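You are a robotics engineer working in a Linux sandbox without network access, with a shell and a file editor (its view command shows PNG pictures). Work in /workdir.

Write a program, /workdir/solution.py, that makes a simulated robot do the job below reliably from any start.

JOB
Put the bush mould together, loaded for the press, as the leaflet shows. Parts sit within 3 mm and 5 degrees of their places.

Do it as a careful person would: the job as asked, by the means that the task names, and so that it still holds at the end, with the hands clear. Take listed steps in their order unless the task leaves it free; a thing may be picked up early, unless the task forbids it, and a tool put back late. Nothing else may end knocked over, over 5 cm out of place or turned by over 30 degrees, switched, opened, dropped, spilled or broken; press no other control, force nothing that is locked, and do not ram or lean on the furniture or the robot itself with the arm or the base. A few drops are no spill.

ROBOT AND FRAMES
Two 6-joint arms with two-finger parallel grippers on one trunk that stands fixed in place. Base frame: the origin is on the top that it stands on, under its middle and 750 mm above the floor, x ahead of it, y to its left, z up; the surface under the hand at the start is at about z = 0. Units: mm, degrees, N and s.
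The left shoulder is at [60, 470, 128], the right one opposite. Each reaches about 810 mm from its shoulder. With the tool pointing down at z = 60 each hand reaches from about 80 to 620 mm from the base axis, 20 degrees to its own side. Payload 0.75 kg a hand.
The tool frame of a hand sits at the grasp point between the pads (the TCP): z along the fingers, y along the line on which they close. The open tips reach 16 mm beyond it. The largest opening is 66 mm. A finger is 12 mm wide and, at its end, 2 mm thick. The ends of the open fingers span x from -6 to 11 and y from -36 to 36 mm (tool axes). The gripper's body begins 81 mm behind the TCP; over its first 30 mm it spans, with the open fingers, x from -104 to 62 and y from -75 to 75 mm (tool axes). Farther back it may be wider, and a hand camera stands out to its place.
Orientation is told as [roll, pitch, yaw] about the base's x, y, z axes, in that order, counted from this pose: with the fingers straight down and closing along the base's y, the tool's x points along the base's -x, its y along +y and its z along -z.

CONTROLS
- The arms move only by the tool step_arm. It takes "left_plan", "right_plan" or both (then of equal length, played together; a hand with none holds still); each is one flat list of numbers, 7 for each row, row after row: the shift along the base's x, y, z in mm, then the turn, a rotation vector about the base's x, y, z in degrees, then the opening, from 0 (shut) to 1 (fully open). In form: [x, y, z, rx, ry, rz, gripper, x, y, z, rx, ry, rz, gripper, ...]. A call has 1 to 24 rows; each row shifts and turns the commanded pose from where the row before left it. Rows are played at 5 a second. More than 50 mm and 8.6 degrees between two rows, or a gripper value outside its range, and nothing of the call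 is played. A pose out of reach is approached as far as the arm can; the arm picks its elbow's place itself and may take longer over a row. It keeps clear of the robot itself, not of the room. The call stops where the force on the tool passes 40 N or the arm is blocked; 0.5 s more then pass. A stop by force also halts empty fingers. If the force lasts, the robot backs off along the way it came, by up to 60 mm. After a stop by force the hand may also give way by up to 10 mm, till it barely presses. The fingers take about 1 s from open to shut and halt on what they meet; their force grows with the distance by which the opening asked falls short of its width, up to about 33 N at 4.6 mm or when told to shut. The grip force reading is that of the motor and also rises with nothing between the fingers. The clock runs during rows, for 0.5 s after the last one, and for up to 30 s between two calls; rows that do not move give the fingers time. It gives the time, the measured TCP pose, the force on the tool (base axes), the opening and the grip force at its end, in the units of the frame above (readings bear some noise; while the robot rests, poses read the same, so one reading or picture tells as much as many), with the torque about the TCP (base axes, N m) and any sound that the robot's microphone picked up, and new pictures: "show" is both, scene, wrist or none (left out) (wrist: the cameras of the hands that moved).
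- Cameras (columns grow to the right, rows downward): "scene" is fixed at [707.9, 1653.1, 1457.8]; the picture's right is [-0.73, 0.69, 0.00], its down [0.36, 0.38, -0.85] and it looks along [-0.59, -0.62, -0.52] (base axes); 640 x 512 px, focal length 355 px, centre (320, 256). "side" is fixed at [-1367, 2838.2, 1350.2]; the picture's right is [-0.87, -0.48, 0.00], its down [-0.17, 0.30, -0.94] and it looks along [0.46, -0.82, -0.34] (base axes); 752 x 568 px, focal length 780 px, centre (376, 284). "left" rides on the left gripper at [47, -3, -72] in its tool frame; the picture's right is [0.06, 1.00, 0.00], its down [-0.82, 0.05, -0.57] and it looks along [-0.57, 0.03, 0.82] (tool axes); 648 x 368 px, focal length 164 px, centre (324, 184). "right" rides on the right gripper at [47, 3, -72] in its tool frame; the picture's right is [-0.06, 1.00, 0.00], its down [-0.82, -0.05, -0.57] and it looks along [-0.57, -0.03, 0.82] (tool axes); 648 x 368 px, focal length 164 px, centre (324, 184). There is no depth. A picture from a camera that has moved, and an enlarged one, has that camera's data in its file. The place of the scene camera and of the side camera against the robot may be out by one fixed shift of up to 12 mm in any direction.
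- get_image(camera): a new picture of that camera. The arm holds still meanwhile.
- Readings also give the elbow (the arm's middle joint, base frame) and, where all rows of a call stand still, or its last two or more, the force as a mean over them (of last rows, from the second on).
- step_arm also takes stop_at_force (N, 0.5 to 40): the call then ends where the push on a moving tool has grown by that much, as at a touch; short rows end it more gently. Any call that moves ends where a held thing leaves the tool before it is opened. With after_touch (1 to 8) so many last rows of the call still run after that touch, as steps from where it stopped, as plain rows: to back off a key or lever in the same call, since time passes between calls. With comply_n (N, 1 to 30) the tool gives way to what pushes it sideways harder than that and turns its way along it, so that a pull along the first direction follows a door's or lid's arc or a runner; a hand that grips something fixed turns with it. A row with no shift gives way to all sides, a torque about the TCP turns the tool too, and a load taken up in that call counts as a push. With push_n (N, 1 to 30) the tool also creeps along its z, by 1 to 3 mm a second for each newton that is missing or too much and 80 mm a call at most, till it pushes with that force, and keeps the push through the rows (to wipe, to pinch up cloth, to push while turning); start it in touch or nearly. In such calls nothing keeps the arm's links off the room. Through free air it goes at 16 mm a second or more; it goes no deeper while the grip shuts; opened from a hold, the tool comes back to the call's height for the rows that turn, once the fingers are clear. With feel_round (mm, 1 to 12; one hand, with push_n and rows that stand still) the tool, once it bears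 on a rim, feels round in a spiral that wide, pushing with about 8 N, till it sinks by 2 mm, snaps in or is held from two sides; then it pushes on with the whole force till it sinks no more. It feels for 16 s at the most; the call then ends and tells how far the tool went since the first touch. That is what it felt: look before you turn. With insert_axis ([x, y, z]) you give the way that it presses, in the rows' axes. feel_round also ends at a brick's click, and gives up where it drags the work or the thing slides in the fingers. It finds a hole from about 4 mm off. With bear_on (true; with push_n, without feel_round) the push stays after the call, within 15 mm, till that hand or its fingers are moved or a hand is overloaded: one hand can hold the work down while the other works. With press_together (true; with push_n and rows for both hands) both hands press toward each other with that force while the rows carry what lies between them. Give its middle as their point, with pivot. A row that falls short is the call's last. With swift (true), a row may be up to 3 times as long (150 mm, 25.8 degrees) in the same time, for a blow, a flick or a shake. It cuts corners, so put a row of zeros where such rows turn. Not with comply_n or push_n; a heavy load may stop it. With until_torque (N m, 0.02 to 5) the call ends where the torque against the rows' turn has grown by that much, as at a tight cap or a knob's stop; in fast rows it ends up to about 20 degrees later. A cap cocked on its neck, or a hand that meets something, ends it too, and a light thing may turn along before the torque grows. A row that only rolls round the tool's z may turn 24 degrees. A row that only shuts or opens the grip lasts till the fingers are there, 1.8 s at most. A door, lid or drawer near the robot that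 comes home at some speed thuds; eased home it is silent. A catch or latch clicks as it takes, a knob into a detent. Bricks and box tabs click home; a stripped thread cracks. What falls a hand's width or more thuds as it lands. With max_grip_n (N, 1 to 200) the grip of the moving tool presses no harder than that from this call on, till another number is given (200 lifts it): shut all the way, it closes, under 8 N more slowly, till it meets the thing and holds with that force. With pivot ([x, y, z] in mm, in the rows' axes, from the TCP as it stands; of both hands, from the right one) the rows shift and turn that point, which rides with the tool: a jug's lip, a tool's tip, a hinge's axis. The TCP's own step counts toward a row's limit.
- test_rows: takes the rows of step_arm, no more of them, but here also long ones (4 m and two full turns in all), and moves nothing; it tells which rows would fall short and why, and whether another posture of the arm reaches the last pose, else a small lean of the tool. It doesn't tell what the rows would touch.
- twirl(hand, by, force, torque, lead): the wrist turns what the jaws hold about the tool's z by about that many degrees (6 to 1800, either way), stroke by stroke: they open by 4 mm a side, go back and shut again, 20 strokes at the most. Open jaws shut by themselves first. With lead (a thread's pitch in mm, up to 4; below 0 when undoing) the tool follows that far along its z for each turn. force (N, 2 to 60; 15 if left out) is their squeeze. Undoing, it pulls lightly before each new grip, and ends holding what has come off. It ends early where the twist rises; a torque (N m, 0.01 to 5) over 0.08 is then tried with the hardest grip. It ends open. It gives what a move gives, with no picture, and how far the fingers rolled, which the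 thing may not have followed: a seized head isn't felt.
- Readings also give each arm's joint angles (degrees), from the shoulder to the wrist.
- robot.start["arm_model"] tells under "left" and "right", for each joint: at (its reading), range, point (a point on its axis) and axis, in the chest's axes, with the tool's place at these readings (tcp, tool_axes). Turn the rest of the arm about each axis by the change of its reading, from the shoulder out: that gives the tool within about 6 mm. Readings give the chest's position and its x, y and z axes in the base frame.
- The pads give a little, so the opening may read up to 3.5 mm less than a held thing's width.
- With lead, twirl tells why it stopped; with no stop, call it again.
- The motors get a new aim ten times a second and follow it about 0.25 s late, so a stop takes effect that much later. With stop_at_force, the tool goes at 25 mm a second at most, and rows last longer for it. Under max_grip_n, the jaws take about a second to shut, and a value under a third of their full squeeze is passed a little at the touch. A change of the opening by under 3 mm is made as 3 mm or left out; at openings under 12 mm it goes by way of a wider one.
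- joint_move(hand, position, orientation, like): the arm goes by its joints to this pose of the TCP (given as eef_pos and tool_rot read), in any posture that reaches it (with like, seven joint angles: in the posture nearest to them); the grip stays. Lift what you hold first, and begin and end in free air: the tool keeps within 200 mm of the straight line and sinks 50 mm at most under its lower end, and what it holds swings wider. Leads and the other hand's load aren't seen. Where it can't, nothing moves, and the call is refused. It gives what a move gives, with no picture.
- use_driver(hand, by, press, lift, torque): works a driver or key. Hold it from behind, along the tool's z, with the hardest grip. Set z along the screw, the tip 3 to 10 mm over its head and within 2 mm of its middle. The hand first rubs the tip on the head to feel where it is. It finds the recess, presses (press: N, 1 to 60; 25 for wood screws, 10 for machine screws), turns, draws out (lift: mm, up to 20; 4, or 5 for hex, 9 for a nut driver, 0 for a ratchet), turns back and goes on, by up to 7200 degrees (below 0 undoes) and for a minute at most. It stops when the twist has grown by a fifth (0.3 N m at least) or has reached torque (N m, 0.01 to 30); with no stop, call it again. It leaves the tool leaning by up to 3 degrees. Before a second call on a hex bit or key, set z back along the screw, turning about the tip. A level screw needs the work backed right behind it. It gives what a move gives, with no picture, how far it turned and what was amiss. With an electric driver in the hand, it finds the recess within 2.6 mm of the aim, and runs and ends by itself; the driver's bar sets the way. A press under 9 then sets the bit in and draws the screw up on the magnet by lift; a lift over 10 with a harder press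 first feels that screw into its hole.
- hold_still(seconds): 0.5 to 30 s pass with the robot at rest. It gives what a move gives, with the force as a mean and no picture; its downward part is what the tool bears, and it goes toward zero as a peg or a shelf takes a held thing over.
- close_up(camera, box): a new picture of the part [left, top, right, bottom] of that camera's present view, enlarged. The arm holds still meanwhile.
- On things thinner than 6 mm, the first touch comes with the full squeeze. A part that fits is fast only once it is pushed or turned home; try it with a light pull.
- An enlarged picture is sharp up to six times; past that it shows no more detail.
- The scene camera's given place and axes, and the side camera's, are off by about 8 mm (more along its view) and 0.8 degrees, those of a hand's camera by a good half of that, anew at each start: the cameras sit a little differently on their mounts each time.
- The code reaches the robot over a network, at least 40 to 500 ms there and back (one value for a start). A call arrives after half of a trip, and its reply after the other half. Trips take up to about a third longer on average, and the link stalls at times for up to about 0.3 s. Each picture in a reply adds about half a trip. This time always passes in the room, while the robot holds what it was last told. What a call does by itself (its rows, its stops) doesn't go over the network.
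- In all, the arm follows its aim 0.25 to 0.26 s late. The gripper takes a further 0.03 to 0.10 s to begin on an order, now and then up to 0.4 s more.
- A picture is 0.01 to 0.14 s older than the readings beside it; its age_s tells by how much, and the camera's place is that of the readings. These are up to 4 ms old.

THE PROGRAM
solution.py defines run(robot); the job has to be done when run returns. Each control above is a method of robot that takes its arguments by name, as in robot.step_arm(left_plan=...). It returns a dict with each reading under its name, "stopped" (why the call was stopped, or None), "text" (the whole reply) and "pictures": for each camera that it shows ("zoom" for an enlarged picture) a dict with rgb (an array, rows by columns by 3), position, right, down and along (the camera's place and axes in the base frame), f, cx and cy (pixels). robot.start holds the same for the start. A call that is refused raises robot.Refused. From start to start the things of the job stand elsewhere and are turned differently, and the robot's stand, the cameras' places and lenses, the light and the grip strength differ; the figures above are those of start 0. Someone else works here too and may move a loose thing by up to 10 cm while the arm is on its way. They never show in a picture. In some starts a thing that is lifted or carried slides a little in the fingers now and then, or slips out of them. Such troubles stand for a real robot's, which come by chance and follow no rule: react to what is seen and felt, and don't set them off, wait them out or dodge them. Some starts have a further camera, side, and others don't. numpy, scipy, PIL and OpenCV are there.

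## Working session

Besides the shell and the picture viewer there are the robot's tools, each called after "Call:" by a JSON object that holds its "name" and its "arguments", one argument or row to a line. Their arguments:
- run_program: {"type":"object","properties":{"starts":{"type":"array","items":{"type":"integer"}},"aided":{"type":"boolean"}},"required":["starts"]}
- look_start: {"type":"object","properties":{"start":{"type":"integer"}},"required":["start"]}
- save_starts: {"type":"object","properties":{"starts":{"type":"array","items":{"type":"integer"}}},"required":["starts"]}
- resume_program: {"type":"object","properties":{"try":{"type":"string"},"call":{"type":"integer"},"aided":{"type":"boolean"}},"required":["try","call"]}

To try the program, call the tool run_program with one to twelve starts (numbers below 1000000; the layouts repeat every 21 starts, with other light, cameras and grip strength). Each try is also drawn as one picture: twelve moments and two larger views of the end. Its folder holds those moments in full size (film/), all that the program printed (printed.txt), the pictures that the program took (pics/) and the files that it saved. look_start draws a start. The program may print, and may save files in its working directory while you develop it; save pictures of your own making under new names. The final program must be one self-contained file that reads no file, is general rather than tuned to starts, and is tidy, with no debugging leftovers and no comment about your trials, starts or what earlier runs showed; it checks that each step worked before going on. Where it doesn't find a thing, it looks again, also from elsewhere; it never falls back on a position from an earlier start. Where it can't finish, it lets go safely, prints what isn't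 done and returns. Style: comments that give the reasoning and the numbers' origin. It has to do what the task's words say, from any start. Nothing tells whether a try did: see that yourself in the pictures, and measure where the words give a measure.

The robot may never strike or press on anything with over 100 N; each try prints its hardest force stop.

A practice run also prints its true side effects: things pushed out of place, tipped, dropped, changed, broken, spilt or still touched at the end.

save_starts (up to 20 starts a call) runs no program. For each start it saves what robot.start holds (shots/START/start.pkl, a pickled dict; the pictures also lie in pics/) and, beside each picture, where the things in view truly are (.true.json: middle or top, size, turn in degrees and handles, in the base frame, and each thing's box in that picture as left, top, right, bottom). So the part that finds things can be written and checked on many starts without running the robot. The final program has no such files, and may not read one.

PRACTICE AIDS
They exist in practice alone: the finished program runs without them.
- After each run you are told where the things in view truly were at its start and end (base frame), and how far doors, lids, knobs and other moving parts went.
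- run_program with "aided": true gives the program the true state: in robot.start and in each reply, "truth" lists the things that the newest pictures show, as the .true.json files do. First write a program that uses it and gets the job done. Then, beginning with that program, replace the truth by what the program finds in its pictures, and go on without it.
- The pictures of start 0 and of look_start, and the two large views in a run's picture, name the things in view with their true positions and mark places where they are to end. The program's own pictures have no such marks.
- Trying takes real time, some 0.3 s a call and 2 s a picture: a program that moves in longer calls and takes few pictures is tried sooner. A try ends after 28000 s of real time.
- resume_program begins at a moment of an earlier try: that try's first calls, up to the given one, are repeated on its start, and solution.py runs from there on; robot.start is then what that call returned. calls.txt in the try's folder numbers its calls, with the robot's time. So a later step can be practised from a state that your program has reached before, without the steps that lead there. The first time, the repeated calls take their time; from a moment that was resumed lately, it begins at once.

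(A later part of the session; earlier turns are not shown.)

```bash
cd /workdir; cat src/30_arm.py src/35_room.py
```

```text
# ---------------------------------------------------------------- an arm

JOINTS = [0, 1, 3, 4, 5, 6]         # the third of the seven readings is a dummy
# Half the band in which each joint stays put by friction, and the band's middle (measured with
# 2 mm steps). The shoulder's are for the wrist 400 mm out, and grow with that distance.
FRICTION = np.array([0.14, 0.64, 0.38, 0.15, 0.15, 0.13]) * DEG
SAG = np.array([0, -0.8, -0.37, 0, 0, 0]) * DEG
# How far a joint gives for each N mm, from its lag under a load and against a stop.
GIVE = np.array([0.25, 0.25, 0.2, 0.4, 0.4, 1.0]) * DEG / 1000
# How far off the readings may be: six joint zeros, the camera's mount, the arm's foot.
ERROR_SPREAD = np.r_[np.array([1, 1, 1, 3, 2, 2]) * DEG, [0.4 * DEG] * 3, [4.0] * 3,
                     [0.3 * DEG] * 3, 3.0, 3.0, 1.0]
# Joint ranges clear of the postures in which a small step of the tool is a large one of the
# joints: the arm stretched or folded, the wrist straight or over the shoulder.
EASY = np.array([(-60, -58, 16, -100, 20, -180), (150, 180, 166, 100, 180, 180)])
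REST = 1        # rows without a shift that end a move, as the arm follows 0.25 s late


class Arm:
    """One arm: where its tool truly is, and moves that allow for its joints' friction."""

    def __init__(self, robot, name):
        self.robot, self.name = robot, name
        self.side = 1 if name == "left" else -1
        start, model = robot.start, robot.start["arm_model"][name]
        chest = pose(np.array(start["chest axes"]).T, start["chest position"])
        self.axes = unit(np.array(model["axis"])[JOINTS] @ chest[:3, :3].T)
        self.points = apply(chest, np.array(model["point"])[JOINTS])
        self.zero = np.array(model["at"])[JOINTS] * DEG
        low, high = np.array(model["range"])[JOINTS].T
        self.limits = np.array([np.maximum(low + 4, EASY[0]), np.minimum(high - 4, EASY[1])]) * DEG
        u, _, v = np.linalg.svd(np.array(model["tool_axes"]).T)
        self.home = chest @ pose(u @ v, model["tcp"])
        self.shoulder = self.points[1]
        self.read(start)
        picture = start["pictures"][name]
        u, _, v = np.linalg.svd(np.array([picture[k] for k in ("right", "down", "along")]).T)
        self.told_mount = inverse(self.home) @ pose(u @ v, picture["position"])
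        self.set_errors(np.zeros(18))
        self.aim, self.aim_known = None, False
        self.grip = MAX_OPENING
        self.held = None        # a Body, with its pose in the tool frame
        # Command minus reading for each joint: the band's middle and half width, learnt on the way.
        self.band = np.c_[SAG, FRICTION]
        self.doubt = np.array([np.diag([0.7 * DEG, 0.3 * h]) ** 2 for h in FRICTION])
        self.heading = np.zeros(6)

    # -- kinematics

    def chain(self, q):
        """The tool pose that joint readings q stand for, and its Jacobian as nudges."""
        R, t, axes, points = np.eye(3), np.zeros(3), [], []
        for axis, point, angle in zip(self.axes, self.points, q - self.zero):
            axes.append(R @ axis)
            points.append(R @ point + t)
            R = R @ turn(axis * angle)
            t = points[-1] - R @ point
        T = pose(R, t) @ self.home
        return T, np.c_[axes, np.cross(axes, T[:3, 3] - points)].T

    def set_errors(self, errors):
        self.errors = errors
        self.mount = nudge(self.told_mount, errors[6:12])
        foot = pose(p=self.points[0])
        self.foot = nudge(foot, errors[12:]) @ inverse(foot)

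    def tool(self, q=None):
        """Where the tool truly is at readings q (now, if none are given)."""
        return self.foot @ self.chain((self.q if q is None else q) + self.errors[:6])[0]

    def solve(self, T, seed=None):
        """The readings at which the tool truly is at T, or None if it can't get there."""
        goal = inverse(self.foot) @ T
        q = self.rough(goal) if seed is None else seed + self.errors[:6]
        if q is None:
            return None
        for _ in range(12):
            now, J = self.chain(q)
            miss = gap(goal, now)
            if norm(miss[3:]) < 0.02 and norm(miss[:3]) < 1e-4:
                q = q - self.errors[:6]
                return q if self.slack(q) > 0 else None
            q = q + np.clip(np.linalg.lstsq(J, miss, rcond=None)[0], -0.5, 0.5)
        return None

    def wrist(self, T):
        """From the shoulder to the wrist, with the tool at T."""
        return apply(T @ inverse(self.home), self.points[4]) - self.shoulder

    def rough(self, T):
        """Elbow-up joint angles for T in closed form, taking the links' offsets as small."""
        wrist = self.wrist(T)
        upper, fore = self.points[2] - self.shoulder, self.points[4] - self.points[2]
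        a, b, c = norm(upper), norm(fore), norm(wrist)
        if not 0.2 * (a + b) < c < a + b - 1:
            return None

        def rise(v):
            return np.arctan2(v[2], norm(v[:2]))

        lift = rise(wrist) + np.arccos((a * a + c * c - b * b) / (2 * a * c))
        bend = np.arccos((c * c - a * a - b * b) / (2 * a * b))
        q = self.zero.copy()
        q[0] += self.axes[0, 2] * wrap(np.arctan2(wrist[1], wrist[0]) - np.arctan2(fore[1], fore[0]))
        q[1] -= lift - np.arctan2(upper[2], upper[:2] @ unit(fore[:2]))
        q[2] += bend - np.arccos(unit(upper) @ unit(fore))
        for _ in range(6):
            now, J = self.chain(q)
            q[3:] += np.clip(np.linalg.lstsq(J[:3, 3:], gap(T, now)[:3], rcond=None)[0], -0.8, 0.8)
        q[5] = wrap(q[5])
        return q

    def slack(self, q):
        """Degrees left to the nearest of the limits that this program keeps to."""
        return np.minimum(q - self.limits[0], self.limits[1] - q).min() / DEG

    # -- moves

    def read(self, reply):
        """Joint angles from a reply: the angles (0.04 degrees of noise) and the pose (0.15 mm)."""
        name = self.name
        q = np.array(reply[name + "_joint angles"])[JOINTS] * DEG
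        R = Rotation.from_euler("xyz", reply[name + "_tool_rot"], degrees=True).as_matrix()
        T, J = self.chain(q)
        weights = 1 / np.r_[[0.04 * DEG] * 3, [0.15] * 3] ** 2
        miss = gap(pose(R @ FINGERS_DOWN, reply[name + "_eef_pos"]), T)
        self.q = q + np.linalg.solve(J.T * weights @ J + np.eye(6) / (0.04 * DEG) ** 2, J.T * weights @ miss)
        self.opening = reply[name + "_opening"]
        self.force = np.array(reply[name + "_contact_force"])

    def play(self, aims, rest=REST, **options):
        """Send commanded poses as rows."""
        rows, aim = [], self.aim
        for new in list(aims) + [aims[-1]] * rest:
            step = gap(new, aim)
            parts = int(max(norm(step[3:]) / 48, norm(step[:3]) / (8.3 * DEG))) + 1
            rows += [np.r_[step[3:] / parts, step[:3] / parts / DEG, self.grip / MAX_OPENING]] * parts
            aim = new
        for i in range(0, len(rows), 24):
            reply = self.robot.step_arm(**{self.name + "_plan": np.ravel(rows[i:i + 24]).tolist()}, **options)
            self.read(reply)
            short = [line for line in reply["text"].splitlines() if "out of reach" in line]
            if reply["stopped"] or short:
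                self.aim, self.aim_known = self.chain(self.q + self.band[:, 0] * self.lever(self.q))[0], False
                raise Trouble("the %s arm was stopped: %s" % (self.name, reply["stopped"] or short[0]))
        self.aim = aim

    def lever(self, q):
        return np.array([1, max(0.4, norm(self.wrist(self.chain(q)[0])[:2]) / 400), 1, 1, 1, 1])

    def follow(self, path, rest=REST, free=True, push=0.0):
        """Take the joints through the readings in `path`, a row each.

        A joint trails its command by the edge of its friction band, so the command leads by
        that much in the direction in which the joint has to go. It also leads by what each
        joint gives under the load, less a `push` (N) that then acts straight down. After a move
        through `free` air, what the joints still trail by corrects the bands.
        """
        begin, last, aims = self.q.copy(), self.q, []
        lift = (self.held.kind.weight if self.held else 0) - push
        for q in path:
            moving = np.abs(q - last) > 0.02 * DEG
            self.heading = np.where(moving, np.sign(q - last), self.heading)
            last = np.where(moving, q, last)
            command = q + (self.band[:, 0] + self.heading * self.band[:, 1]) * self.lever(q)
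            aims.append(self.chain(command + GIVE * self.chain(q)[1][5] * lift)[0])
        self.play(aims, rest)
        if free and self.aim_known:
            self.learn((command - self.q) / self.lever(self.q), np.abs(self.q - begin).max())

    def learn(self, lag, travel):
        """A Kalman step for each joint's band; the bands drift with the posture."""
        drift = 0.15 * DEG + min(0.02 * travel, 0.2 * DEG)
        for j in range(6):
            P = self.doubt[j] + np.diag([drift, 0.15 * drift]) ** 2
            H = np.array([1.0, self.heading[j]])
            gain = P @ H / (H @ P @ H + (0.05 * DEG) ** 2)
            self.band[j] += gain * (lag[j] - H @ self.band[j])
            self.doubt[j] = P - np.outer(gain, H @ P)
        self.band[:, 1] = np.clip(self.band[:, 1], 0.3 * FRICTION, 2 * FRICTION)

    def timed(self, corners, pace, start=None):
        """Rows along straight joint moves through `corners`: at most `pace` mm or pace / 5
        degrees of the tool to a row, easing in and out."""
        corners = np.array([self.q if start is None else start] + list(corners))
        steps = [gap(self.tool(b), self.tool(a)) for a, b in zip(corners, corners[1:])]
        turns = np.abs(np.diff(corners, axis=0)).max(1) / DEG
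        marks = np.r_[0, np.cumsum([max(norm(s[3:]), 5 * t, 1e-6) for s, t in zip(steps, turns)])]
        count = int(marks[-1] / pace) + 3
        speed = np.minimum(1, np.minimum(np.arange(count) + 1, count - np.arange(count) - 0.5) / 2.5)
        at = np.cumsum(speed) / speed.sum() * marks[-1]
        return np.array([np.interp(at, marks, column) for column in corners.T]).T

    def reach(self, T, seed=None):
        q = self.solve(T, seed)
        if q is None:
            raise Trouble("a pose is out of the %s arm's reach" % self.name)
        return q

    def slide(self, T, pace=8.0, free=True, push=0.0):
        """Take the tool to T in a straight line; a short one is a single row, which strays least."""
        begin, path = self.tool(), [self.q]
        way = gap(T, begin)
        count = int(max(norm(way[3:]), 200 * norm(way[:3])) / pace) + 1
        for i in range(1, count + 1):
            path.append(self.reach(nudge(begin, way * i / count), path[-1]))
        self.follow(path[1:], REST + (pace > 8), free, push)

    def step(self, T, points, free=True, push=0.0):
        """One short row towards T that puts the tool's `points` on their vertical lines.

        To turn back one of the three large joints, its command has to jump across the friction
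        band (10 mm and more at the tool), and it lands a millimetre off. So these only go on,
        and the wrist makes up the rest by leaning the tool some tenths of a degree.
        """
        now, J = self.tool(), self.chain(self.q + self.errors[:6])[1]
        rows, wanted = [J[:3] / (0.7 * DEG)], [gap(T, now)[:3] / (0.7 * DEG)]
        for point in points:
            weights = 1 / np.array([0.15, 0.15, 0.7])
            rows.append(weights[:, None] * (J[3:] + np.cross(J[:3].T, now[:3, :3] @ point).T))
            wanted.append(weights * (apply(T, point) - apply(now, point)))
        going = self.heading * (1, 1, 1, 0, 0, 0)
        bounds = np.where(going > 0, 0, -np.inf), np.where(going < 0, 0, np.inf)
        change = lsq_linear(np.vstack(rows), np.concatenate(wanted), bounds, "bvls").x
        self.follow([self.q + change], REST + 1, free, push)

    def off_line(self, T, points):
        """How far the tool's `points` are beside where they would be at T."""
        return np.linalg.norm((apply(self.tool(), points) - apply(T, points))[:, :2], axis=1).max()

    def approach(self, T, points, within):
        """Bring the tool down to T in steps, until its `points` are `within` so many mm of their line.

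        Every joint arrives from the side from which it will go on downwards: what it trails by
        at one step is what it will trail by at the next.
        """
        first = self.reach(shifted(T, 6 * UP), self.q)
        ahead = self.reach(T, first) - first
        side = np.where(np.abs(ahead) > 0.03 * DEG, np.sign(ahead), np.where(first > self.q, 1, -1))
        run_up = side * np.maximum(np.abs(ahead), 0.3 * DEG)
        self.follow(np.vstack([self.timed([first - 1.5 * run_up], 14), first - np.outer((0.9, 0.3), run_up)]))
        for height in (3,) + (0,) * 7:
            self.step(shifted(T, height * UP), points)
            if not height and self.off_line(T, points) < within and self.tool()[2, 3] < T[2, 3] + 2:
                break
        if max(self.off_line(T, points), self.tool()[2, 3] - T[2, 3]) > 7:
            raise Surprise("the %s hand meets something on its way down" % self.name)

    def relax(self):
        """Take any push off, lest the hand drop when it lets go."""
        self.follow([self.q], free=False)

    def reset_aim(self):
        """Rows shift a commanded pose that no reading tells. After a joint move it is known."""
        self.aim = self.chain(self.q + self.band[:, 0] * self.lever(self.q))[0]
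        angles = Rotation.from_matrix(self.aim[:3, :3] @ FINGERS_DOWN).as_euler("xyz", degrees=True)
        self.read(self.robot.joint_move(hand=self.name, position=self.aim[:3, 3].tolist(), orientation=angles.tolist(),
                                        like=np.insert(self.q / DEG, 2, 0).tolist()))
        self.aim_known = True

    def set_grip(self, opening, **options):
        """A row that only works the fingers lasts until they are there."""
        self.grip = float(np.clip(opening, 0, MAX_OPENING))
        self.play([self.aim], **options)

    # -- pictures

    def picture(self, points=None, margin=12.0):
        """A picture enlarged on `points` and `margin` mm round them (six times at the most)."""
        if points is None:
            return View(self, self.robot.get_image(camera=self.name)["pictures"][self.name])
        local = apply(inverse(self.tool() @ self.mount), points)
        depth = np.maximum(local[:, 2:], 20)
        uv, edge = local[:, :2] / depth * FOCAL + (WIDTH / 2, HEIGHT / 2), margin * FOCAL / depth
        size = np.array([WIDTH, HEIGHT])
        low, high = np.clip((uv - edge).min(0), 0, size), np.clip((uv + edge).max(0), 0, size)
        half = max(1 / 6, ((high - low) / size).max()) * size / 2
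        return self.enlarged(np.clip((low + high) / 2, half, size - half), half)

    def enlarged(self, middle, half):
        box = [int(round(v)) for v in np.r_[middle - half, middle + half]]
        return View(self, self.robot.close_up(camera=self.name, box=box)["pictures"]["zoom"])


def calibrate(arms, sightings, fingertips, base):
    """Fit both arms' errors and the base's pose to what the cameras saw.

    `sightings` are (view, match) of the mould base and `fingertips` the same of the hands' own
    fingers; each match holds its pose and information relative to the camera.
    """
    def residuals(x):
        for i, arm in enumerate(arms):
            arm.set_errors(x[18 * i:18 * i + 18] * ERROR_SPREAD)
        T = flat(x[36], x[37], base[2, 3], x[38] / 100)
        out = [x[:36]]
        out += [root @ gap(inverse(view.arm.tool(view.q) @ view.arm.mount) @ T, seen)
                for view, seen, root in sightings]
        out += [root @ gap(inverse(view.arm.mount), seen) for view, seen, root in fingertips]
        return np.concatenate(out)

    start = np.r_[np.concatenate([arm.errors / ERROR_SPREAD for arm in arms]), base[:2, 3], 100 * yaw_of(base)]
    result = least_squares(residuals, start, loss="soft_l1", f_scale=2.5, max_nfev=12)
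    residuals(result.x)     # leaves the arms with the errors that were found
    return flat(result.x[36], result.x[37], base[2, 3], result.x[38] / 100)


def sighting(view, match):
    """A match relative to its camera, with the root of its information for `calibrate`.

    The readings' own noise (0.2 mm, 0.05 degrees) limits what one picture can tell.
    """
    to_camera = np.kron(np.eye(2), view.camera[:3, :3].T)
    lever = np.eye(6)
    lever[3:, :3] = np.cross(np.eye(3), match.T[:3, 3] - view.camera[:3, 3]).T
    noise = lever @ np.diag(np.r_[[0.05 * DEG] * 3, [0.2] * 3] ** 2) @ lever.T
    covariance = np.linalg.inv(match.information + 1e-6 * np.eye(6)) + noise
    root = np.linalg.cholesky(np.linalg.inv(to_camera @ covariance @ to_camera.T)).T
    return view, inverse(view.camera) @ match.T, root


# ---------------------------------------------------------------- clearances and ways

FAR = 25.0          # clearances aren't told beyond this
ROOMY = 14.0        # clearance for brisk moves, in which the tool strays by up to about 8 mm


def finger_solids(tool, opening):
    return [(FINGER, tool @ frame) for frame in finger_frames(opening)]


def hand_solids(tool, opening, held=None):
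    load = solids_of([Body(held.kind, tool @ held.T)]) if held else []
    return finger_solids(tool, opening) + [(solid, tool) for solid in HAND] + load


def lowest(solids):
    return min(apply(T, solid.corners)[:, 2].min() for solid, T in solids)


def highest(solids):
    return max(apply(T, solid.corners)[:, 2].max() for solid, T in solids)


def overlaps(body, others):
    points = np.vstack([apply(T, s.middle + 0.7 * (s.points - s.middle)) for s, T in solids_of([body])])
    return any(solid.distance(apply(inverse(T), points)).min() < 0 for solid, T in solids_of(others))


class Obstacles:
    """Solids that stand still."""

    def __init__(self, solids):
        self.solids = [(s, inverse(T), apply(T, s.points)) for s, T in solids]
        self.middles = np.array([apply(T, s.middle) for s, T in solids]).reshape(-1, 3)
        self.radii = np.array([s.radius for s, _ in solids])

    def clearance(self, moving):
        """Two convex bodies meet with an edge of one of them."""
        least = FAR
        for solid, T in moving:
            points, middle = apply(T, solid.points), apply(T, solid.middle)
            for i in np.nonzero(np.linalg.norm(self.middles - middle, axis=1) - self.radii - solid.radius < least)[0]:
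                other, back, edges = self.solids[i]
                if other.distance(apply(back, middle)) - solid.radius < least:
                    near = edges[np.linalg.norm(edges - middle, axis=1) < solid.radius + least]
                    least = min(least, other.distance(apply(back, points)).min(),
                                solid.distance(apply(inverse(T), near)).min(initial=FAR))
        return least


def climb(arm, q, room):
    """Joint readings straight up from q until `room(q)` is ample, or the reach ends."""
    path = [q]
    while room(path[-1]) < ROOMY + 2 and len(path) < 18:
        q = arm.solve(shifted(arm.tool(path[0]), 8 * len(path) * UP), path[-1])
        if q is None:
            break
        path.append(q)
    return path


def way(arm, start, goal, room):
    """Corners of a joint move that keeps `room(q)` mm clear: direct, else higher or nearer.

    Lifting at the shoulder and bending the elbow never leave the reach; the wrist makes up
    for both, so the tool keeps its lean.
    """
    def bent(q, lift, bend):
        change = np.array([0, -lift - 0.6 * bend, bend, 0, lift - 0.4 * bend, 0]) * DEG
        return np.clip(q + change, *arm.limits)

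    needed, ways = min(ROOMY, room(start) - 1.5, room(goal) - 1.5), []
    for lift, bend in itertools.product((0, 5, 10, 16, 24), (0, 25, 50, -25)):
        corners = [bent(start, lift, 0), bent(0.8 * start + 0.2 * goal, lift, bend),
                   bent(0.2 * start + 0.8 * goal, lift, bend), bent(goal, lift, 0), goal]
        ways.append((min(room(q) for q in arm.timed(corners, 14, start)), corners))
        if ways[-1][0] >= needed:
            break
    clear, corners = max(ways, key=lambda w: w[0])
    if clear < min(needed, 6):
        raise Trouble("the %s arm finds no free way" % arm.name)
    return corners
```

```bash
cd /workdir; cat src/40_bench.py
```

```text
# ---------------------------------------------------------------- the bench

BENCH = np.array([(-40, -560), (660, 460)])      # the part of the top that the hands reach
LEAFLETS = np.array([(300, -400), (750, 850)])   # where a leaflet's foot could be in their way
ROUGH = np.r_[[4 * DEG] * 3, 20, 20, 15]         # how far off an uncalibrated camera may be
LYING_FLAT = np.r_[0.3 * DEG, 0.3 * DEG, 1, 30, 30, 1.0]
FOUND = 0.5     # merit from which a match counts; other things reach about 0.4, a part 0.6 to 0.9
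PACE = 32       # mm a row between places: brisk, yet the lagging joints cut corners by little


def level(base):
    return flat(*base[:2, 3], BASE.height / 2, yaw_of(base))


def has_colour(kind, T, views, others):
    """Black parts have a quarter of the top's brightness, brass has half its share of blue."""
    if not kind.colour:
        return True
    tints = np.vstack([view.tints(kind.shape, T, others) for view in views])
    if not len(tints):
        return False
    if kind.colour == "black":
        return np.percentile(tints.mean(1), 25) < 0.42
    return np.percentile(tints[:, 2] / (tints[:, 0] + 0.01), 25) < 0.7


class Bench:
    """Both arms and what is known to stand where."""

    def __init__(self, robot):
        self.robot = robot
        self.arms = [Arm(robot, "left"), Arm(robot, "right")]
        self.own = [Body(MAST, np.eye(4))] + [Body(ARM_FOOT, flat(*arm.shoulder[:2])) for arm in self.arms]
        self.base = None
        self.mould = [Body(BASE, np.eye(4))]    # the base and the parts in it, in the base's frame
        self.scenery, self.loose = [], []
        self.misses = []        # parts that a close look didn't find where a survey had them
        self.floor = 100.0      # a hand in transit keeps ROOMY above this: at first the guide pins
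        self.stock_known = False
        self.surveys = 0
        self.active = None

    def built(self, base=None):
        return [Body(body.kind, (self.base if base is None else base) @ body.T) for body in self.mould]

    def bodies(self):
        return self.own + self.scenery + self.loose + ([] if self.base is None else self.built())

    def forget(self):
        """Until the bench has been seen again, there may even be a plate on top of the guide pins."""
        self.floor, self.stock_known = 120.0, False

    # -- getting about

    def travel(self, arm, T):
        """Straight up out of tight places, across, and straight down to T; the other arm makes way."""
        if self.active not in (None, arm):
            self.park(self.active)
        self.active = arm
        obstacles = Obstacles(solids_of(self.bodies()))

        def room(q):
            moving = hand_solids(arm.tool(q), max(arm.opening, arm.grip), arm.held)
            return min(obstacles.clearance(moving), lowest(moving) - self.floor)

        out, down = climb(arm, arm.q, room), climb(arm, arm.reach(T), room)[::-1]
        if not arm.aim_known:
            arm.follow(arm.timed(out, 10))
            arm.reset_aim()
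            out = [arm.q]
        legs = [(out, 12), ([out[-1]] + way(arm, out[-1], down[0], room), PACE), (down, 12)]
        arm.follow(np.vstack([arm.timed(leg[1:], pace, leg[0]) for leg, pace in legs if len(leg) > 1]), rest=2)
        if norm(gap(arm.tool(), T)[3:]) > 20:
            raise Surprise("something holds the %s hand back" % arm.name)

    def park(self, arm):
        self.travel(arm, pose(attitude(0, 0), (230, arm.side * 380, 220)))
        self.active = None

    # -- calibration

    def sight_base(self, arm, view):
        """Find the base in a whole picture, then measure it in an enlarged one."""
        starts = candidates(BASE.shape, BASE.rest, np.pi, [view], *BENCH, 4)
        rough = best(fit(BASE.shape, T, [view], ROUGH, 6) for T in starts)
        if rough.merit() < 0.55:
            return None
        view = arm.picture(apply(rough.T, BASE.shape.corners()))
        match = best(fit(BASE.shape, rough.T, [view], ROUGH, reach) for reach in (1.5, 3, 6))
        return (view, match) if match.merit() > 0.65 else None

    def sight_fingertips(self, arm):
        shape = fingertips_shape(arm.opening)
        view = arm.picture(apply(arm.tool(), shape.sharp[:, 0]), 10)
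        starts = [view.tool @ pose(p=shift) for shift in itertools.product((-4, 0, 4), (-4, 0, 4), (-4, 4))]
        match = best(fit(shape, T, [view], np.r_[[0.5 * DEG] * 3, 5, 5, 5], 3, 0.2, None, view.tool) for T in starts)
        return [sighting(view, match)] if match.score > 0.72 else []

    def calibrate(self):
        """Each hand's camera looks at the mould base from seven sides, and at its own fingers."""
        sightings, fingertips = [], []

        def add(view, match):
            match.T = facing(match.T, self.base)
            sightings.append(sighting(view, match))
            self.base = calibrate(self.arms, sightings, fingertips, self.base)

        for arm in self.arms:
            arm.reset_aim()
            self.park(arm)
        for arm in self.arms:
            for x in (260, 140, 380):
                self.travel(arm, pose(attitude(0, 0), (x, arm.side * 60, 220)))
                found = self.sight_base(arm, arm.picture())
                if found:
                    break
            else:
                raise Trouble("the %s hand's camera doesn't find the mould base" % arm.name)
            if self.base is None:
                self.base = level(facing(found[1].T, flat(0, 0, 0, -np.pi / 2)))
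            fingertips += self.sight_fingertips(arm)
            add(*found)
            outward = np.arctan2(*(self.base[:3, 3] - arm.shoulder)[1::-1])
            for yaw, lean, distance, beyond in ((70, 0, 230, -70), (0, 12, 210, -30), (-80, 0, 230, -70),
                                                (-35, 30, 230, 0), (35, 35, 290, 0), (0, 20, 270, -70)):
                R = attitude(outward + yaw * DEG, lean * DEG)
                target = self.base[:3, 3] + beyond * np.array([np.cos(outward), np.sin(outward), 0])
                T = pose(R, target - R @ (arm.mount[:3, 3] + distance * np.array([-0.1, 0, 1])))
                if arm.solve(T) is None:
                    continue
                self.travel(arm, T)
                view, near = arm.picture(apply(self.base, BASE.shape.corners()), 20), self.base[:2, 3]
                starts = candidates(BASE.shape, BASE.rest, np.pi, [view], near - 30, near + 30, 2) + [self.base]
                match = best(fit(BASE.shape, T, [view], ROUGH, reach) for T in starts for reach in (2, 5))
                if match.merit() > FOUND:
                    add(view, match)
            fingertips += self.sight_fingertips(arm)
        self.base = calibrate(self.arms, sightings, fingertips, self.base)

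    # -- what stands where

    def survey(self):
        """Each camera sees its side of the bench strip by strip, from other places each time.

        The fingers are in the picture's lower half, so the upper one is taken, enlarged twice.
        """
        ahead, aside, inward = ((0, 200, 0), (-25, 130, 25), (20, 290, -20))[self.surveys % 3]
        self.surveys += 1
        views, half = [], np.array([WIDTH, HEIGHT]) / 4
        for arm in sorted(self.arms, key=lambda arm: arm is not self.active):
            arm.grip = MAX_OPENING
            for x, lean in ((390, 25), (370, 0), (230, 0), (90, 0)):
                T = pose(attitude(-arm.side * inward * DEG, lean * DEG), (x + ahead, arm.side * aside, 200))
                if arm.solve(T) is not None and Obstacles(solids_of(self.bodies())).clearance(hand_solids(T, MAX_OPENING)) > ROOMY:
                    self.travel(arm, T)
                    views += [arm.enlarged(half * (i, 1) + (shift, 0), half) for i, shift in ((1, 12), (3, -12))]
        return views

    def recognise(self, kind, starts, views, count, reach=2.5, within=()):
        """Up to `count` things of a kind that the views show near the poses `starts`."""
        known = self.bodies()
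        taken, found = [body for body in known if body not in within], []
        matches = [fit(kind.shape, T, views, LYING_FLAT, reach, 0.7, known)
                   for T in starts if not overlaps(Body(kind, T), taken)]
        for match, miss in itertools.product(matches, self.misses):
            match.score -= 0.1 * (miss.kind is kind and norm((match.T - miss.T)[:3, 3]) < 8)
        for match in sorted(matches, key=Match.merit, reverse=True):
            body = Body(kind, match.T)
            if (len(found) < count and match.merit() > FOUND and not overlaps(body, taken + found)
                    and has_colour(kind, match.T, views, known)):
                found.append(body)
        return found

    def search(self, kind, rest, views, count, area=BENCH):
        """Things of a kind that lie as `rest`. A small outline fits in many places, so many are tried."""
        yaws = 0 if kind.is_round and tilt_of(rest) < 1 else np.pi
        starts = candidates(kind.shape, rest, yaws, views, *area, 8 if kind.length > 100 else 70)
        found = self.recognise(kind, starts, views, count)
        if tilt_of(rest) > 1:
            # Seen from one side only, a standing pin looks like one that lies with an end at its foot.
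            upright = shifted(kind.rest, (rest[2, 3] - kind.width / 2) * UP)
            ends = [flat(*apply(body.T, along * kind.height * UP)[:2]) @ upright
                    for body in found for along in np.linspace(-0.6, 0.6, 13)]
            standing = self.recognise(kind, ends, views, count)
            found = standing + [body for body in found if not overlaps(body, standing)]
        return found[:count]

    def identify(self, views, wanted):
        """Find the mould, the scenery and the `wanted` parts; returns those that are missing."""
        mould = Assembly(self.mould)
        match = fit(mould, self.base, views, LYING_FLAT, 3, 0.7)
        if match.merit() < FOUND:
            starts = candidates(BASE.shape, BASE.rest, np.pi, views, *BENCH, 8)
            match = best([match] + [fit(mould, facing(T, self.base), views, LYING_FLAT, 3, 0.7) for T in starts])
        self.base = level(match.T)
        self.scenery, self.loose = [], []
        blocks = self.search(BLOCK, BLOCK.rest, views, 1)
        self.scenery += blocks
        # Only a leaflet's foot line lies level, and that tells little of where it ends.
        feet = candidates(LEAFLET.shape, flat(0, 0, 0, -30 * DEG), 60 * DEG, views, *LEAFLETS, 16)
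        self.scenery += self.recognise(LEAFLET, [T @ flat(x, y) for T in feet for x in (0, 7, 14) for y in (-16, 0, 16)], views, 2, 4)

        def missing(kind):
            return wanted.count(kind) - sum(body.kind is kind for body in self.loose)

        # Large things come first, as their edges mimic small ones.
        kinds = sorted(dict.fromkeys(wanted), key=lambda kind: -kind.length)
        for kind in kinds:
            if kind is GUIDE_PIN:
                starts = [block.T @ place for block in blocks for place in BLOCK_PLACES]
                self.loose += self.recognise(kind, starts, views, missing(kind), within=blocks)
            else:
                self.loose += self.search(kind, kind.rest, views, missing(kind))
        # What has slipped from a hand may lie on its side, or on top of something.
        supports = [(0.0, BENCH)]
        for body in self.built() + blocks + self.loose:
            if body.kind.length > 100:
                corners = apply(body.T, body.shape.corners())
                supports.append((corners[:, 2].max(), (corners[:, :2].min(0), corners[:, :2].max(0))))
        for (height, area), kind in itertools.product(supports, kinds):
            lying = [pose(turn([0, np.pi / 2, 0]), kind.width / 2 * UP)] if kind.is_round else []
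            for rest in lying + [kind.rest]:
                if missing(kind):
                    self.loose += self.search(kind, shifted(rest, height * UP), views, missing(kind), area)
        return [kind for kind in kinds if missing(kind)]

    def take_stock(self, wanted):
        views = []
        for _ in range(3):
            views += self.survey()
            if not self.identify(views, wanted):
                break
        # From now on it is enough to keep above the small parts (41 mm), wherever someone moves them.
        self.floor, self.stock_known = 32.0, True
```

```bash
cd /workdir; sed -n 1,290p src/50_job.py
```

```text
# ---------------------------------------------------------------- the job

class Place:
    """Where a part goes, in the base's frame. From `entry` mm above it something guides it."""

    def __init__(self, kind, T, entry):
        self.kind, self.T, self.entry = kind, T, entry
        self.yaws = np.arange(24) * 15 * DEG if kind.is_round else (0, np.pi)
        self.body = None        # the part that was let go here


def leaflet_places():
    """The leaflet's steps 2 to 9. Each begins on the right, where fewer parts can easily be brought."""
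    top = BASE.height / 2
    guide_tops, core_tops = (top - HOLE_DEPTH + pin.height for pin in (GUIDE_PIN, CORE_PIN))
    cavity_top = top + CAVITY_PLATE.height
    pot_top = cavity_top + POT_PLATE.height
    charge_top = pot_top - POT_DEPTH + CHARGE.height
    # The plunger plate's holes begin 12 mm above the plunger's face.
    steps = [(GUIDE_PIN, GUIDE_X, top - HOLE_DEPTH, top), (CORE_PIN, CORE_X, top - HOLE_DEPTH, top),
             (TUBE, CORE_X, top, core_tops), (CAVITY_PLATE, [0], top, guide_tops),
             (SHELL, CORE_X, top, cavity_top), (POT_PLATE, [0], cavity_top, guide_tops),
             (CHARGE, CHARGE_X, pot_top - POT_DEPTH, pot_top), (PLUNGER_PLATE, [0], charge_top, guide_tops - 12)]
    return [Place(kind, flat(x, 0, foot + kind.height / 2), mouth - foot) for kind, xs, foot, mouth in steps for x in xs]


def is_plate(kind):
    return kind.length > 100


def top_plate(bodies):
    return [body for body in bodies if is_plate(body.kind)][-1]


def span(held):
    """How wide a held part is between the fingers."""
    return held.kind.length if abs(held.T[1, 0]) > 0.7 else held.kind.width


def room_to_open(held):
    """An opening that leaves 5 mm on either side of a part."""
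    return min(MAX_OPENING, span(held) + 10)


def upended(T, up):
    """A round part's pose with that end called its top which points along `up`."""
    return T if T[:3, 2] @ up > 0 else T @ pose(np.diag([1.0, -1, -1]))


def grasp(body, yaw, lean):
    """The tool pose that takes a body by its top, and the body's pose in that tool frame."""
    kind, T = body.kind, body.T
    corner = 6 * abs(np.sin(lean))      # a leaning fingertip's corner is that much below its middle
    if tilt_of(T) < 45 * DEG:
        T = upended(T, UP)
        R, depth = T[:3, :3] @ attitude(yaw, lean), kind.bite / 2 - corner
    else:
        R, depth = attitude(np.arctan2(T[1, 2], T[0, 2]) + yaw, lean), min(5, kind.width / 2 - 2 - corner)
        T = upended(T, -R[:, 2] * (1, 1, 0))
    tip = apply(T, (kind.height - kind.bite) / 2 * UP) + R[:, 2] * depth / np.cos(lean)
    tool = pose(R, tip - R @ TIP)
    return tool, Body(kind, inverse(tool) @ T)


class Option:
    """A way to do something, and how easy it is for the arm (see Job.ease)."""

    def __init__(self, ease=-np.inf, **what):
        self.ease = ease
        self.__dict__.update(what)

    def __bool__(self):
        return bool(self.ease > -np.inf)


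def easiest(options):
    return max(options, key=lambda option: option.ease, default=Option())


HOVER = 16.0        # a held part's height over its entry while the camera looks
EASY_ENOUGH = 20.0  # of 21.3: no need to look for a better way


class Job(Bench):
    def __init__(self, robot):
        super().__init__(robot)
        self.to_do = leaflet_places()
        self.tried = []     # grasps for the present place: one that has failed is second choice

    # -- planning

    def ease(self, arm, tool, opening, rise, bodies, held=None):
        """Points for working at a pose and `rise` mm above it: up to 12 for clearance, 4.5 for
        slack in the joints and 4.8 for a bent elbow, which places the tool more precisely."""
        q = arm.solve(tool)
        high = None if q is None else arm.solve(shifted(tool, rise * UP), q)
        if high is None:
            return -np.inf
        hand = hand_solids(tool, opening, held)
        bottom = lowest(hand)
        # What is lower than the fingertips can't be met on the way down.
        obstacles = Obstacles([solid for solid in solids_of(bodies) if highest([solid]) > bottom - 0.5])
        clear = min(obstacles.clearance(hand), lowest(hand[2:]))
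        if clear < 2.5:
            return -np.inf
        return (min(clear, 12) + 0.3 * min(arm.slack(q), arm.slack(high), 15)
                + 0.12 * min(min(q[2], high[2]) / DEG - 20, 40) - (0.02 * abs(q[3]) + 0.004 * abs(q[5])) / DEG)

    def release_height(self, tool, rim):
        """How far above its place a part is let go, so that the fingertips stay above the rim."""
        return max(0.0, rim + 0.8 - lowest(finger_solids(tool, 0)))

    def plan_seat(self, arm, held, place):
        """How to turn a held part for its place."""
        if span(held) > held.kind.width + 1:    # by its ends a charge is only taken out of a tight spot
            return Option()
        target = self.base @ place.T
        rim = highest(solids_of([top_plate(self.built())]))
        # What the part goes over ends up between the fingers with it.
        bodies = [body for body in self.bodies() if is_plate(body.kind) or norm((body.T - target)[:2, 3]) > 5]
        options = []
        for yaw in place.yaws:
            seat = place.T @ flat(0, 0, 0, yaw)
            tool = self.base @ seat @ inverse(held.T)
            height = self.release_height(tool, rim)
            if height < place.entry - 2 or held.kind is CHARGE:
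                ease = self.ease(arm, shifted(tool, height * UP), room_to_open(held), place.entry + HOVER + 8 - height, bodies)
                options.append(Option(ease, seat=seat, height=height))
        return easiest(options)

    def plan_spot(self, arm, held, spot):
        """How to stand a held part on a free spot, or else to lay it there with room to turn it up."""
        kind, bodies, options = held.kind, self.bodies(), []
        x, _, z = FINGERS_DOWN @ held.T[:3, 2]
        lying = pose(attitude(0, wrap(np.arctan2(-z, x), np.pi)) @ held.T[:3, :3], kind.width / 2 * UP)
        obstacles = Obstacles(solids_of(bodies))
        for rest, yaw in itertools.product([kind.rest] + [lying] * kind.is_round, np.arange(12) * 30 * DEG):
            body = Body(kind, flat(*spot, 0, yaw) @ rest)
            if obstacles.clearance(solids_of([body])) > 20:
                tools = [body.T @ inverse(held.T)] + [grasp(body, 0, 45 * DEG)[0]] * (rest is lying)
                ease = min(self.ease(arm, tool, room_to_open(held), 50, bodies) for tool in tools)
                options.append(Option(ease - 3 * (rest is lying), T=body.T))
        return easiest(options)

    def free_spots(self, kind):
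        """Places with room round them, those first that are within easy reach of both arms."""
        obstacles = Obstacles(solids_of(self.bodies()))
        disc = post((0, 1, kind.width / 2 + 10), (0, 60, kind.width / 2 + 25))
        spots = [(x, y) for x in range(130, 440, 25) for y in range(-400, 301, 25)
                 if obstacles.clearance([(disc, flat(x, y))]) > 15]
        return sorted(spots, key=lambda spot: abs(spot[1]) + 0.5 * abs(spot[0] - 170))

    def plan_pick(self, body, onward):
        """The arm and grasp for a body; `onward(arm, held)` plans what follows with it."""
        kind, options = body.kind, []
        others = [other for other in self.bodies() if other is not body]
        upright = tilt_of(body.T) < 45 * DEG
        yaws = np.arange(0, 360, 15 if upright and kind.is_round else 90 if kind is CHARGE else 180) * DEG
        # A lying part has to turn by a right angle: half of it before the grasp, half after.
        for lean in (0, 10, 20, -12, 30, -24) if upright else (45, -45, 40, -40, 50, 25, -25, 0):
            for arm in self.arms:
                picks = []
                for yaw in yaws:
                    tool, held = grasp(body, yaw, lean * DEG)
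                    ease = self.ease(arm, tool, room_to_open(held), kind.bite + 45, others)
                    ease -= 5 * sum(norm(gap(tool, T) / np.r_[[25 * DEG] * 3, 10, 10, 10]) < 1 for T in self.tried)
                    picks.append(Option(ease, arm=arm, body=body, yaw=yaw, lean=lean * DEG, held=held))
                for pick in [easiest(picks)] if upright and kind.is_round else picks:
                    if pick:
                        pick.then = onward(arm, pick.held)
                        pick.ease = (pick.ease + pick.then.ease - 0.1 * abs(lean)) / 2
                        options.append(pick)
            if easiest(options).ease > EASY_ENOUGH - 0.1 * abs(lean) - 1:
                break
        return easiest(options)

    def plan(self, place):
        """The part to fetch for a place: straight there, or else by way of a free spot."""
        def seat(arm, held):
            return self.plan_seat(arm, held, place)

        parts = [body for body in self.loose if body.kind is place.kind]
        if not parts:
            raise Surprise("no %s is in sight" % place.kind.name)
        # One that has missed its place would be in the way of the next.
        parts = [body for body in parts if (np.abs(apply(inverse(self.base), body.T[:3, 3])[:2])
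                                            < (BASE.length / 2, BASE.width / 2)).all()] or parts
        direct = easiest(self.plan_pick(body, seat) for body in parts)
        if direct.ease > 12:
            return direct
        for spot in self.free_spots(place.kind)[:12:2]:
            relay = easiest(self.plan_pick(body, lambda arm, held: self.plan_spot(arm, held, spot)) for body in parts)
            if relay.ease > direct.ease and self.plan_pick(Body(place.kind, relay.then.T), seat).ease > max(direct.ease, 12):
                return relay
        if not direct:
            raise Surprise("neither arm can bring a %s to its place" % place.kind.name)
        return direct

    # -- picking

    def look_at(self, arm, body):
        """Measure a loose part from close by. It may have been moved since the survey."""
        kind, others = body.kind, [other for other in self.bodies() if other is not body]
        view = arm.picture(apply(body.T, body.shape.corners()), 18)
        spread = np.r_[0.7 * DEG, 0.7 * DEG, 10 * DEG, 10, 10, 2.5]
        starts = [shifted(body.T, (x, y, 0)) for x, y in ((0, 0), (4, 0), (-4, 0), (0, 4), (0, -4))]
        match = best(fit(body.shape, T, [view], spread, 2.5, 0.3, others, body.T) for T in starts)
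        if match.merit() < FOUND or not has_colour(kind, match.T, [view], others):
            self.misses.append(body)
            raise Surprise("the %s isn't where it was" % kind.name)
        body.T = match.T

    def pick(self, plan):
        arm, body, kind = plan.arm, plan.body, plan.body.kind
        self.tried.append(grasp(body, plan.yaw, plan.lean)[0])
        arm.grip = room_to_open(plan.held)
        self.travel(arm, shifted(self.tried[-1], (kind.bite + 25) * UP))
        self.look_at(arm, body)
        tool = grasp(body, plan.yaw, plan.lean)[0]
        over = highest(solids_of([body])) + 3 - lowest(finger_solids(tool, 0))
        arm.approach(shifted(tool, over * UP), [TIP], 1.5)
        arm.slide(shifted(tool, 2.5 * UP), free=False)
        for limit in (14, 9, 8, 8):     # the joints' friction alone may leave the first move 10 mm short
            miss = apply(arm.tool(), TIP) - apply(tool, TIP)
            if norm(miss) > limit:
                raise Surprise("the fingers met something on their way down to the %s" % kind.name)
            if abs(miss @ tool[:3, 1]) < 0.8 and norm(miss[:2]) < 1.5 and miss[2] < 1.2:
                break
            arm.step(tool, [TIP])
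        arm.set_grip(0, rest=2, max_grip_n=15 if kind is CHARGE else 200)
        self.loose.remove(body)
        # The pads centre the part between them.
        T = inverse(arm.tool()) @ (upended(body.T, -tool[:3, 2]) if kind.is_round else body.T)
        arm.held = Body(kind, shifted(T, -apply(T, (kind.height - kind.bite) / 2 * UP) * (0, 1, 0)))
        self.check_hold(arm)

    def check_hold(self, arm):
        """The opening reads up to 3.5 mm less than a held thing's width."""
        held = arm.held
        if not -5.5 < arm.opening - span(held) < 2:
            arm.held, arm.grip = None, min(MAX_OPENING, max(arm.opening + 6, room_to_open(held)))
            raise Surprise("the fingers stand %.1f mm apart, so they don't hold the %s" % (arm.opening, held.kind.name))

    def look_in_hand(self, arm, view):
        """Measure how the held part sits. The pads leave it free to slide and turn along them.

        Unless it has slipped, it is within a degree and a millimetre of where it was taken. Steel
        over steel shows faintly, so a pose far from there has to fit clearly better.
        """
        held, axes = arm.held, np.kron(np.eye(2), view.tool[:3, :3])
        T = view.tool @ held.T
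        firm, loose = (axes @ np.diag(np.r_[np.array(turns) * DEG, shifts] ** 2) @ axes.T for turns, shifts in
                       (((0.7, 0.7, 0.7), (1, 0.5, 1.5)), ((1.5, 8, 1.5), (5, 0.8, 5))))
        match = fit(held.kind.gripped, T, [view], firm, 1, 0.2)
        starts = [T] if match.merit() > 0.68 else [
            nudge(T, np.r_[angle * DEG * view.tool[:3, 1], 0, 0, -drop])
            for drop in (0, 3, 6, 9, 13) for angle in (0, 7, -7, 15, -15)]
        slipped = best(fit(held.kind.gripped, start, [view], loose, 2.5, 0.2) for start in starts)
        if slipped.merit() > match.merit() + 0.05:
            match = slipped
        if match.merit() < 0.35:
            raise Trouble("the %s doesn't show between the fingers as it should" % held.kind.name)
        held.T = inverse(view.tool) @ match.T

    # -- placing

    def look_at_mould(self, view, members, part):
        """The base's pose as a picture of the mould's `members` has it; `part` goes on them."""
        mould, spread = Assembly(members), np.r_[0.3 * DEG, 0.3 * DEG, 2 * DEG, 5, 5, 1.5]
        match = best(fit(mould, self.base, [view], spread, reach, 0.4, [part]) for reach in (1.5, 4))
        if match.merit() < 0.45:
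            raise Surprise("the mould isn't where it was")
        base = match.T
        if norm((base - self.base)[:2, 3]) > 4:
            self.base = level(base)
        if is_plate(part.kind):
            return base
        # The plate that takes a small part has a play of its own on the guide pins.
        plate = top_plate(members)
        others = [part] + [Body(body.kind, base @ body.T) for body in members if body is not plate]
        spread = np.r_[[0.3 * DEG] * 3, 0.8, 0.8, 0.5]
        return fit(plate.shape, base @ plate.T, [view], spread, 1.2, 0.2, others).T @ inverse(plate.T)

    def hover(self, arm, place, plan):
        """A pose near a place from which the camera sees both the held part and the mould."""
        kind, (along, across) = place.kind, self.base[:3, :2].T
        tool = shifted(self.base @ plan.seat @ inverse(arm.held.T), (place.entry + HOVER) * UP)
        if kind is CHARGE:
            # Only an end of the pot tells where it lies lengthwise: the one on the camera's side.
```

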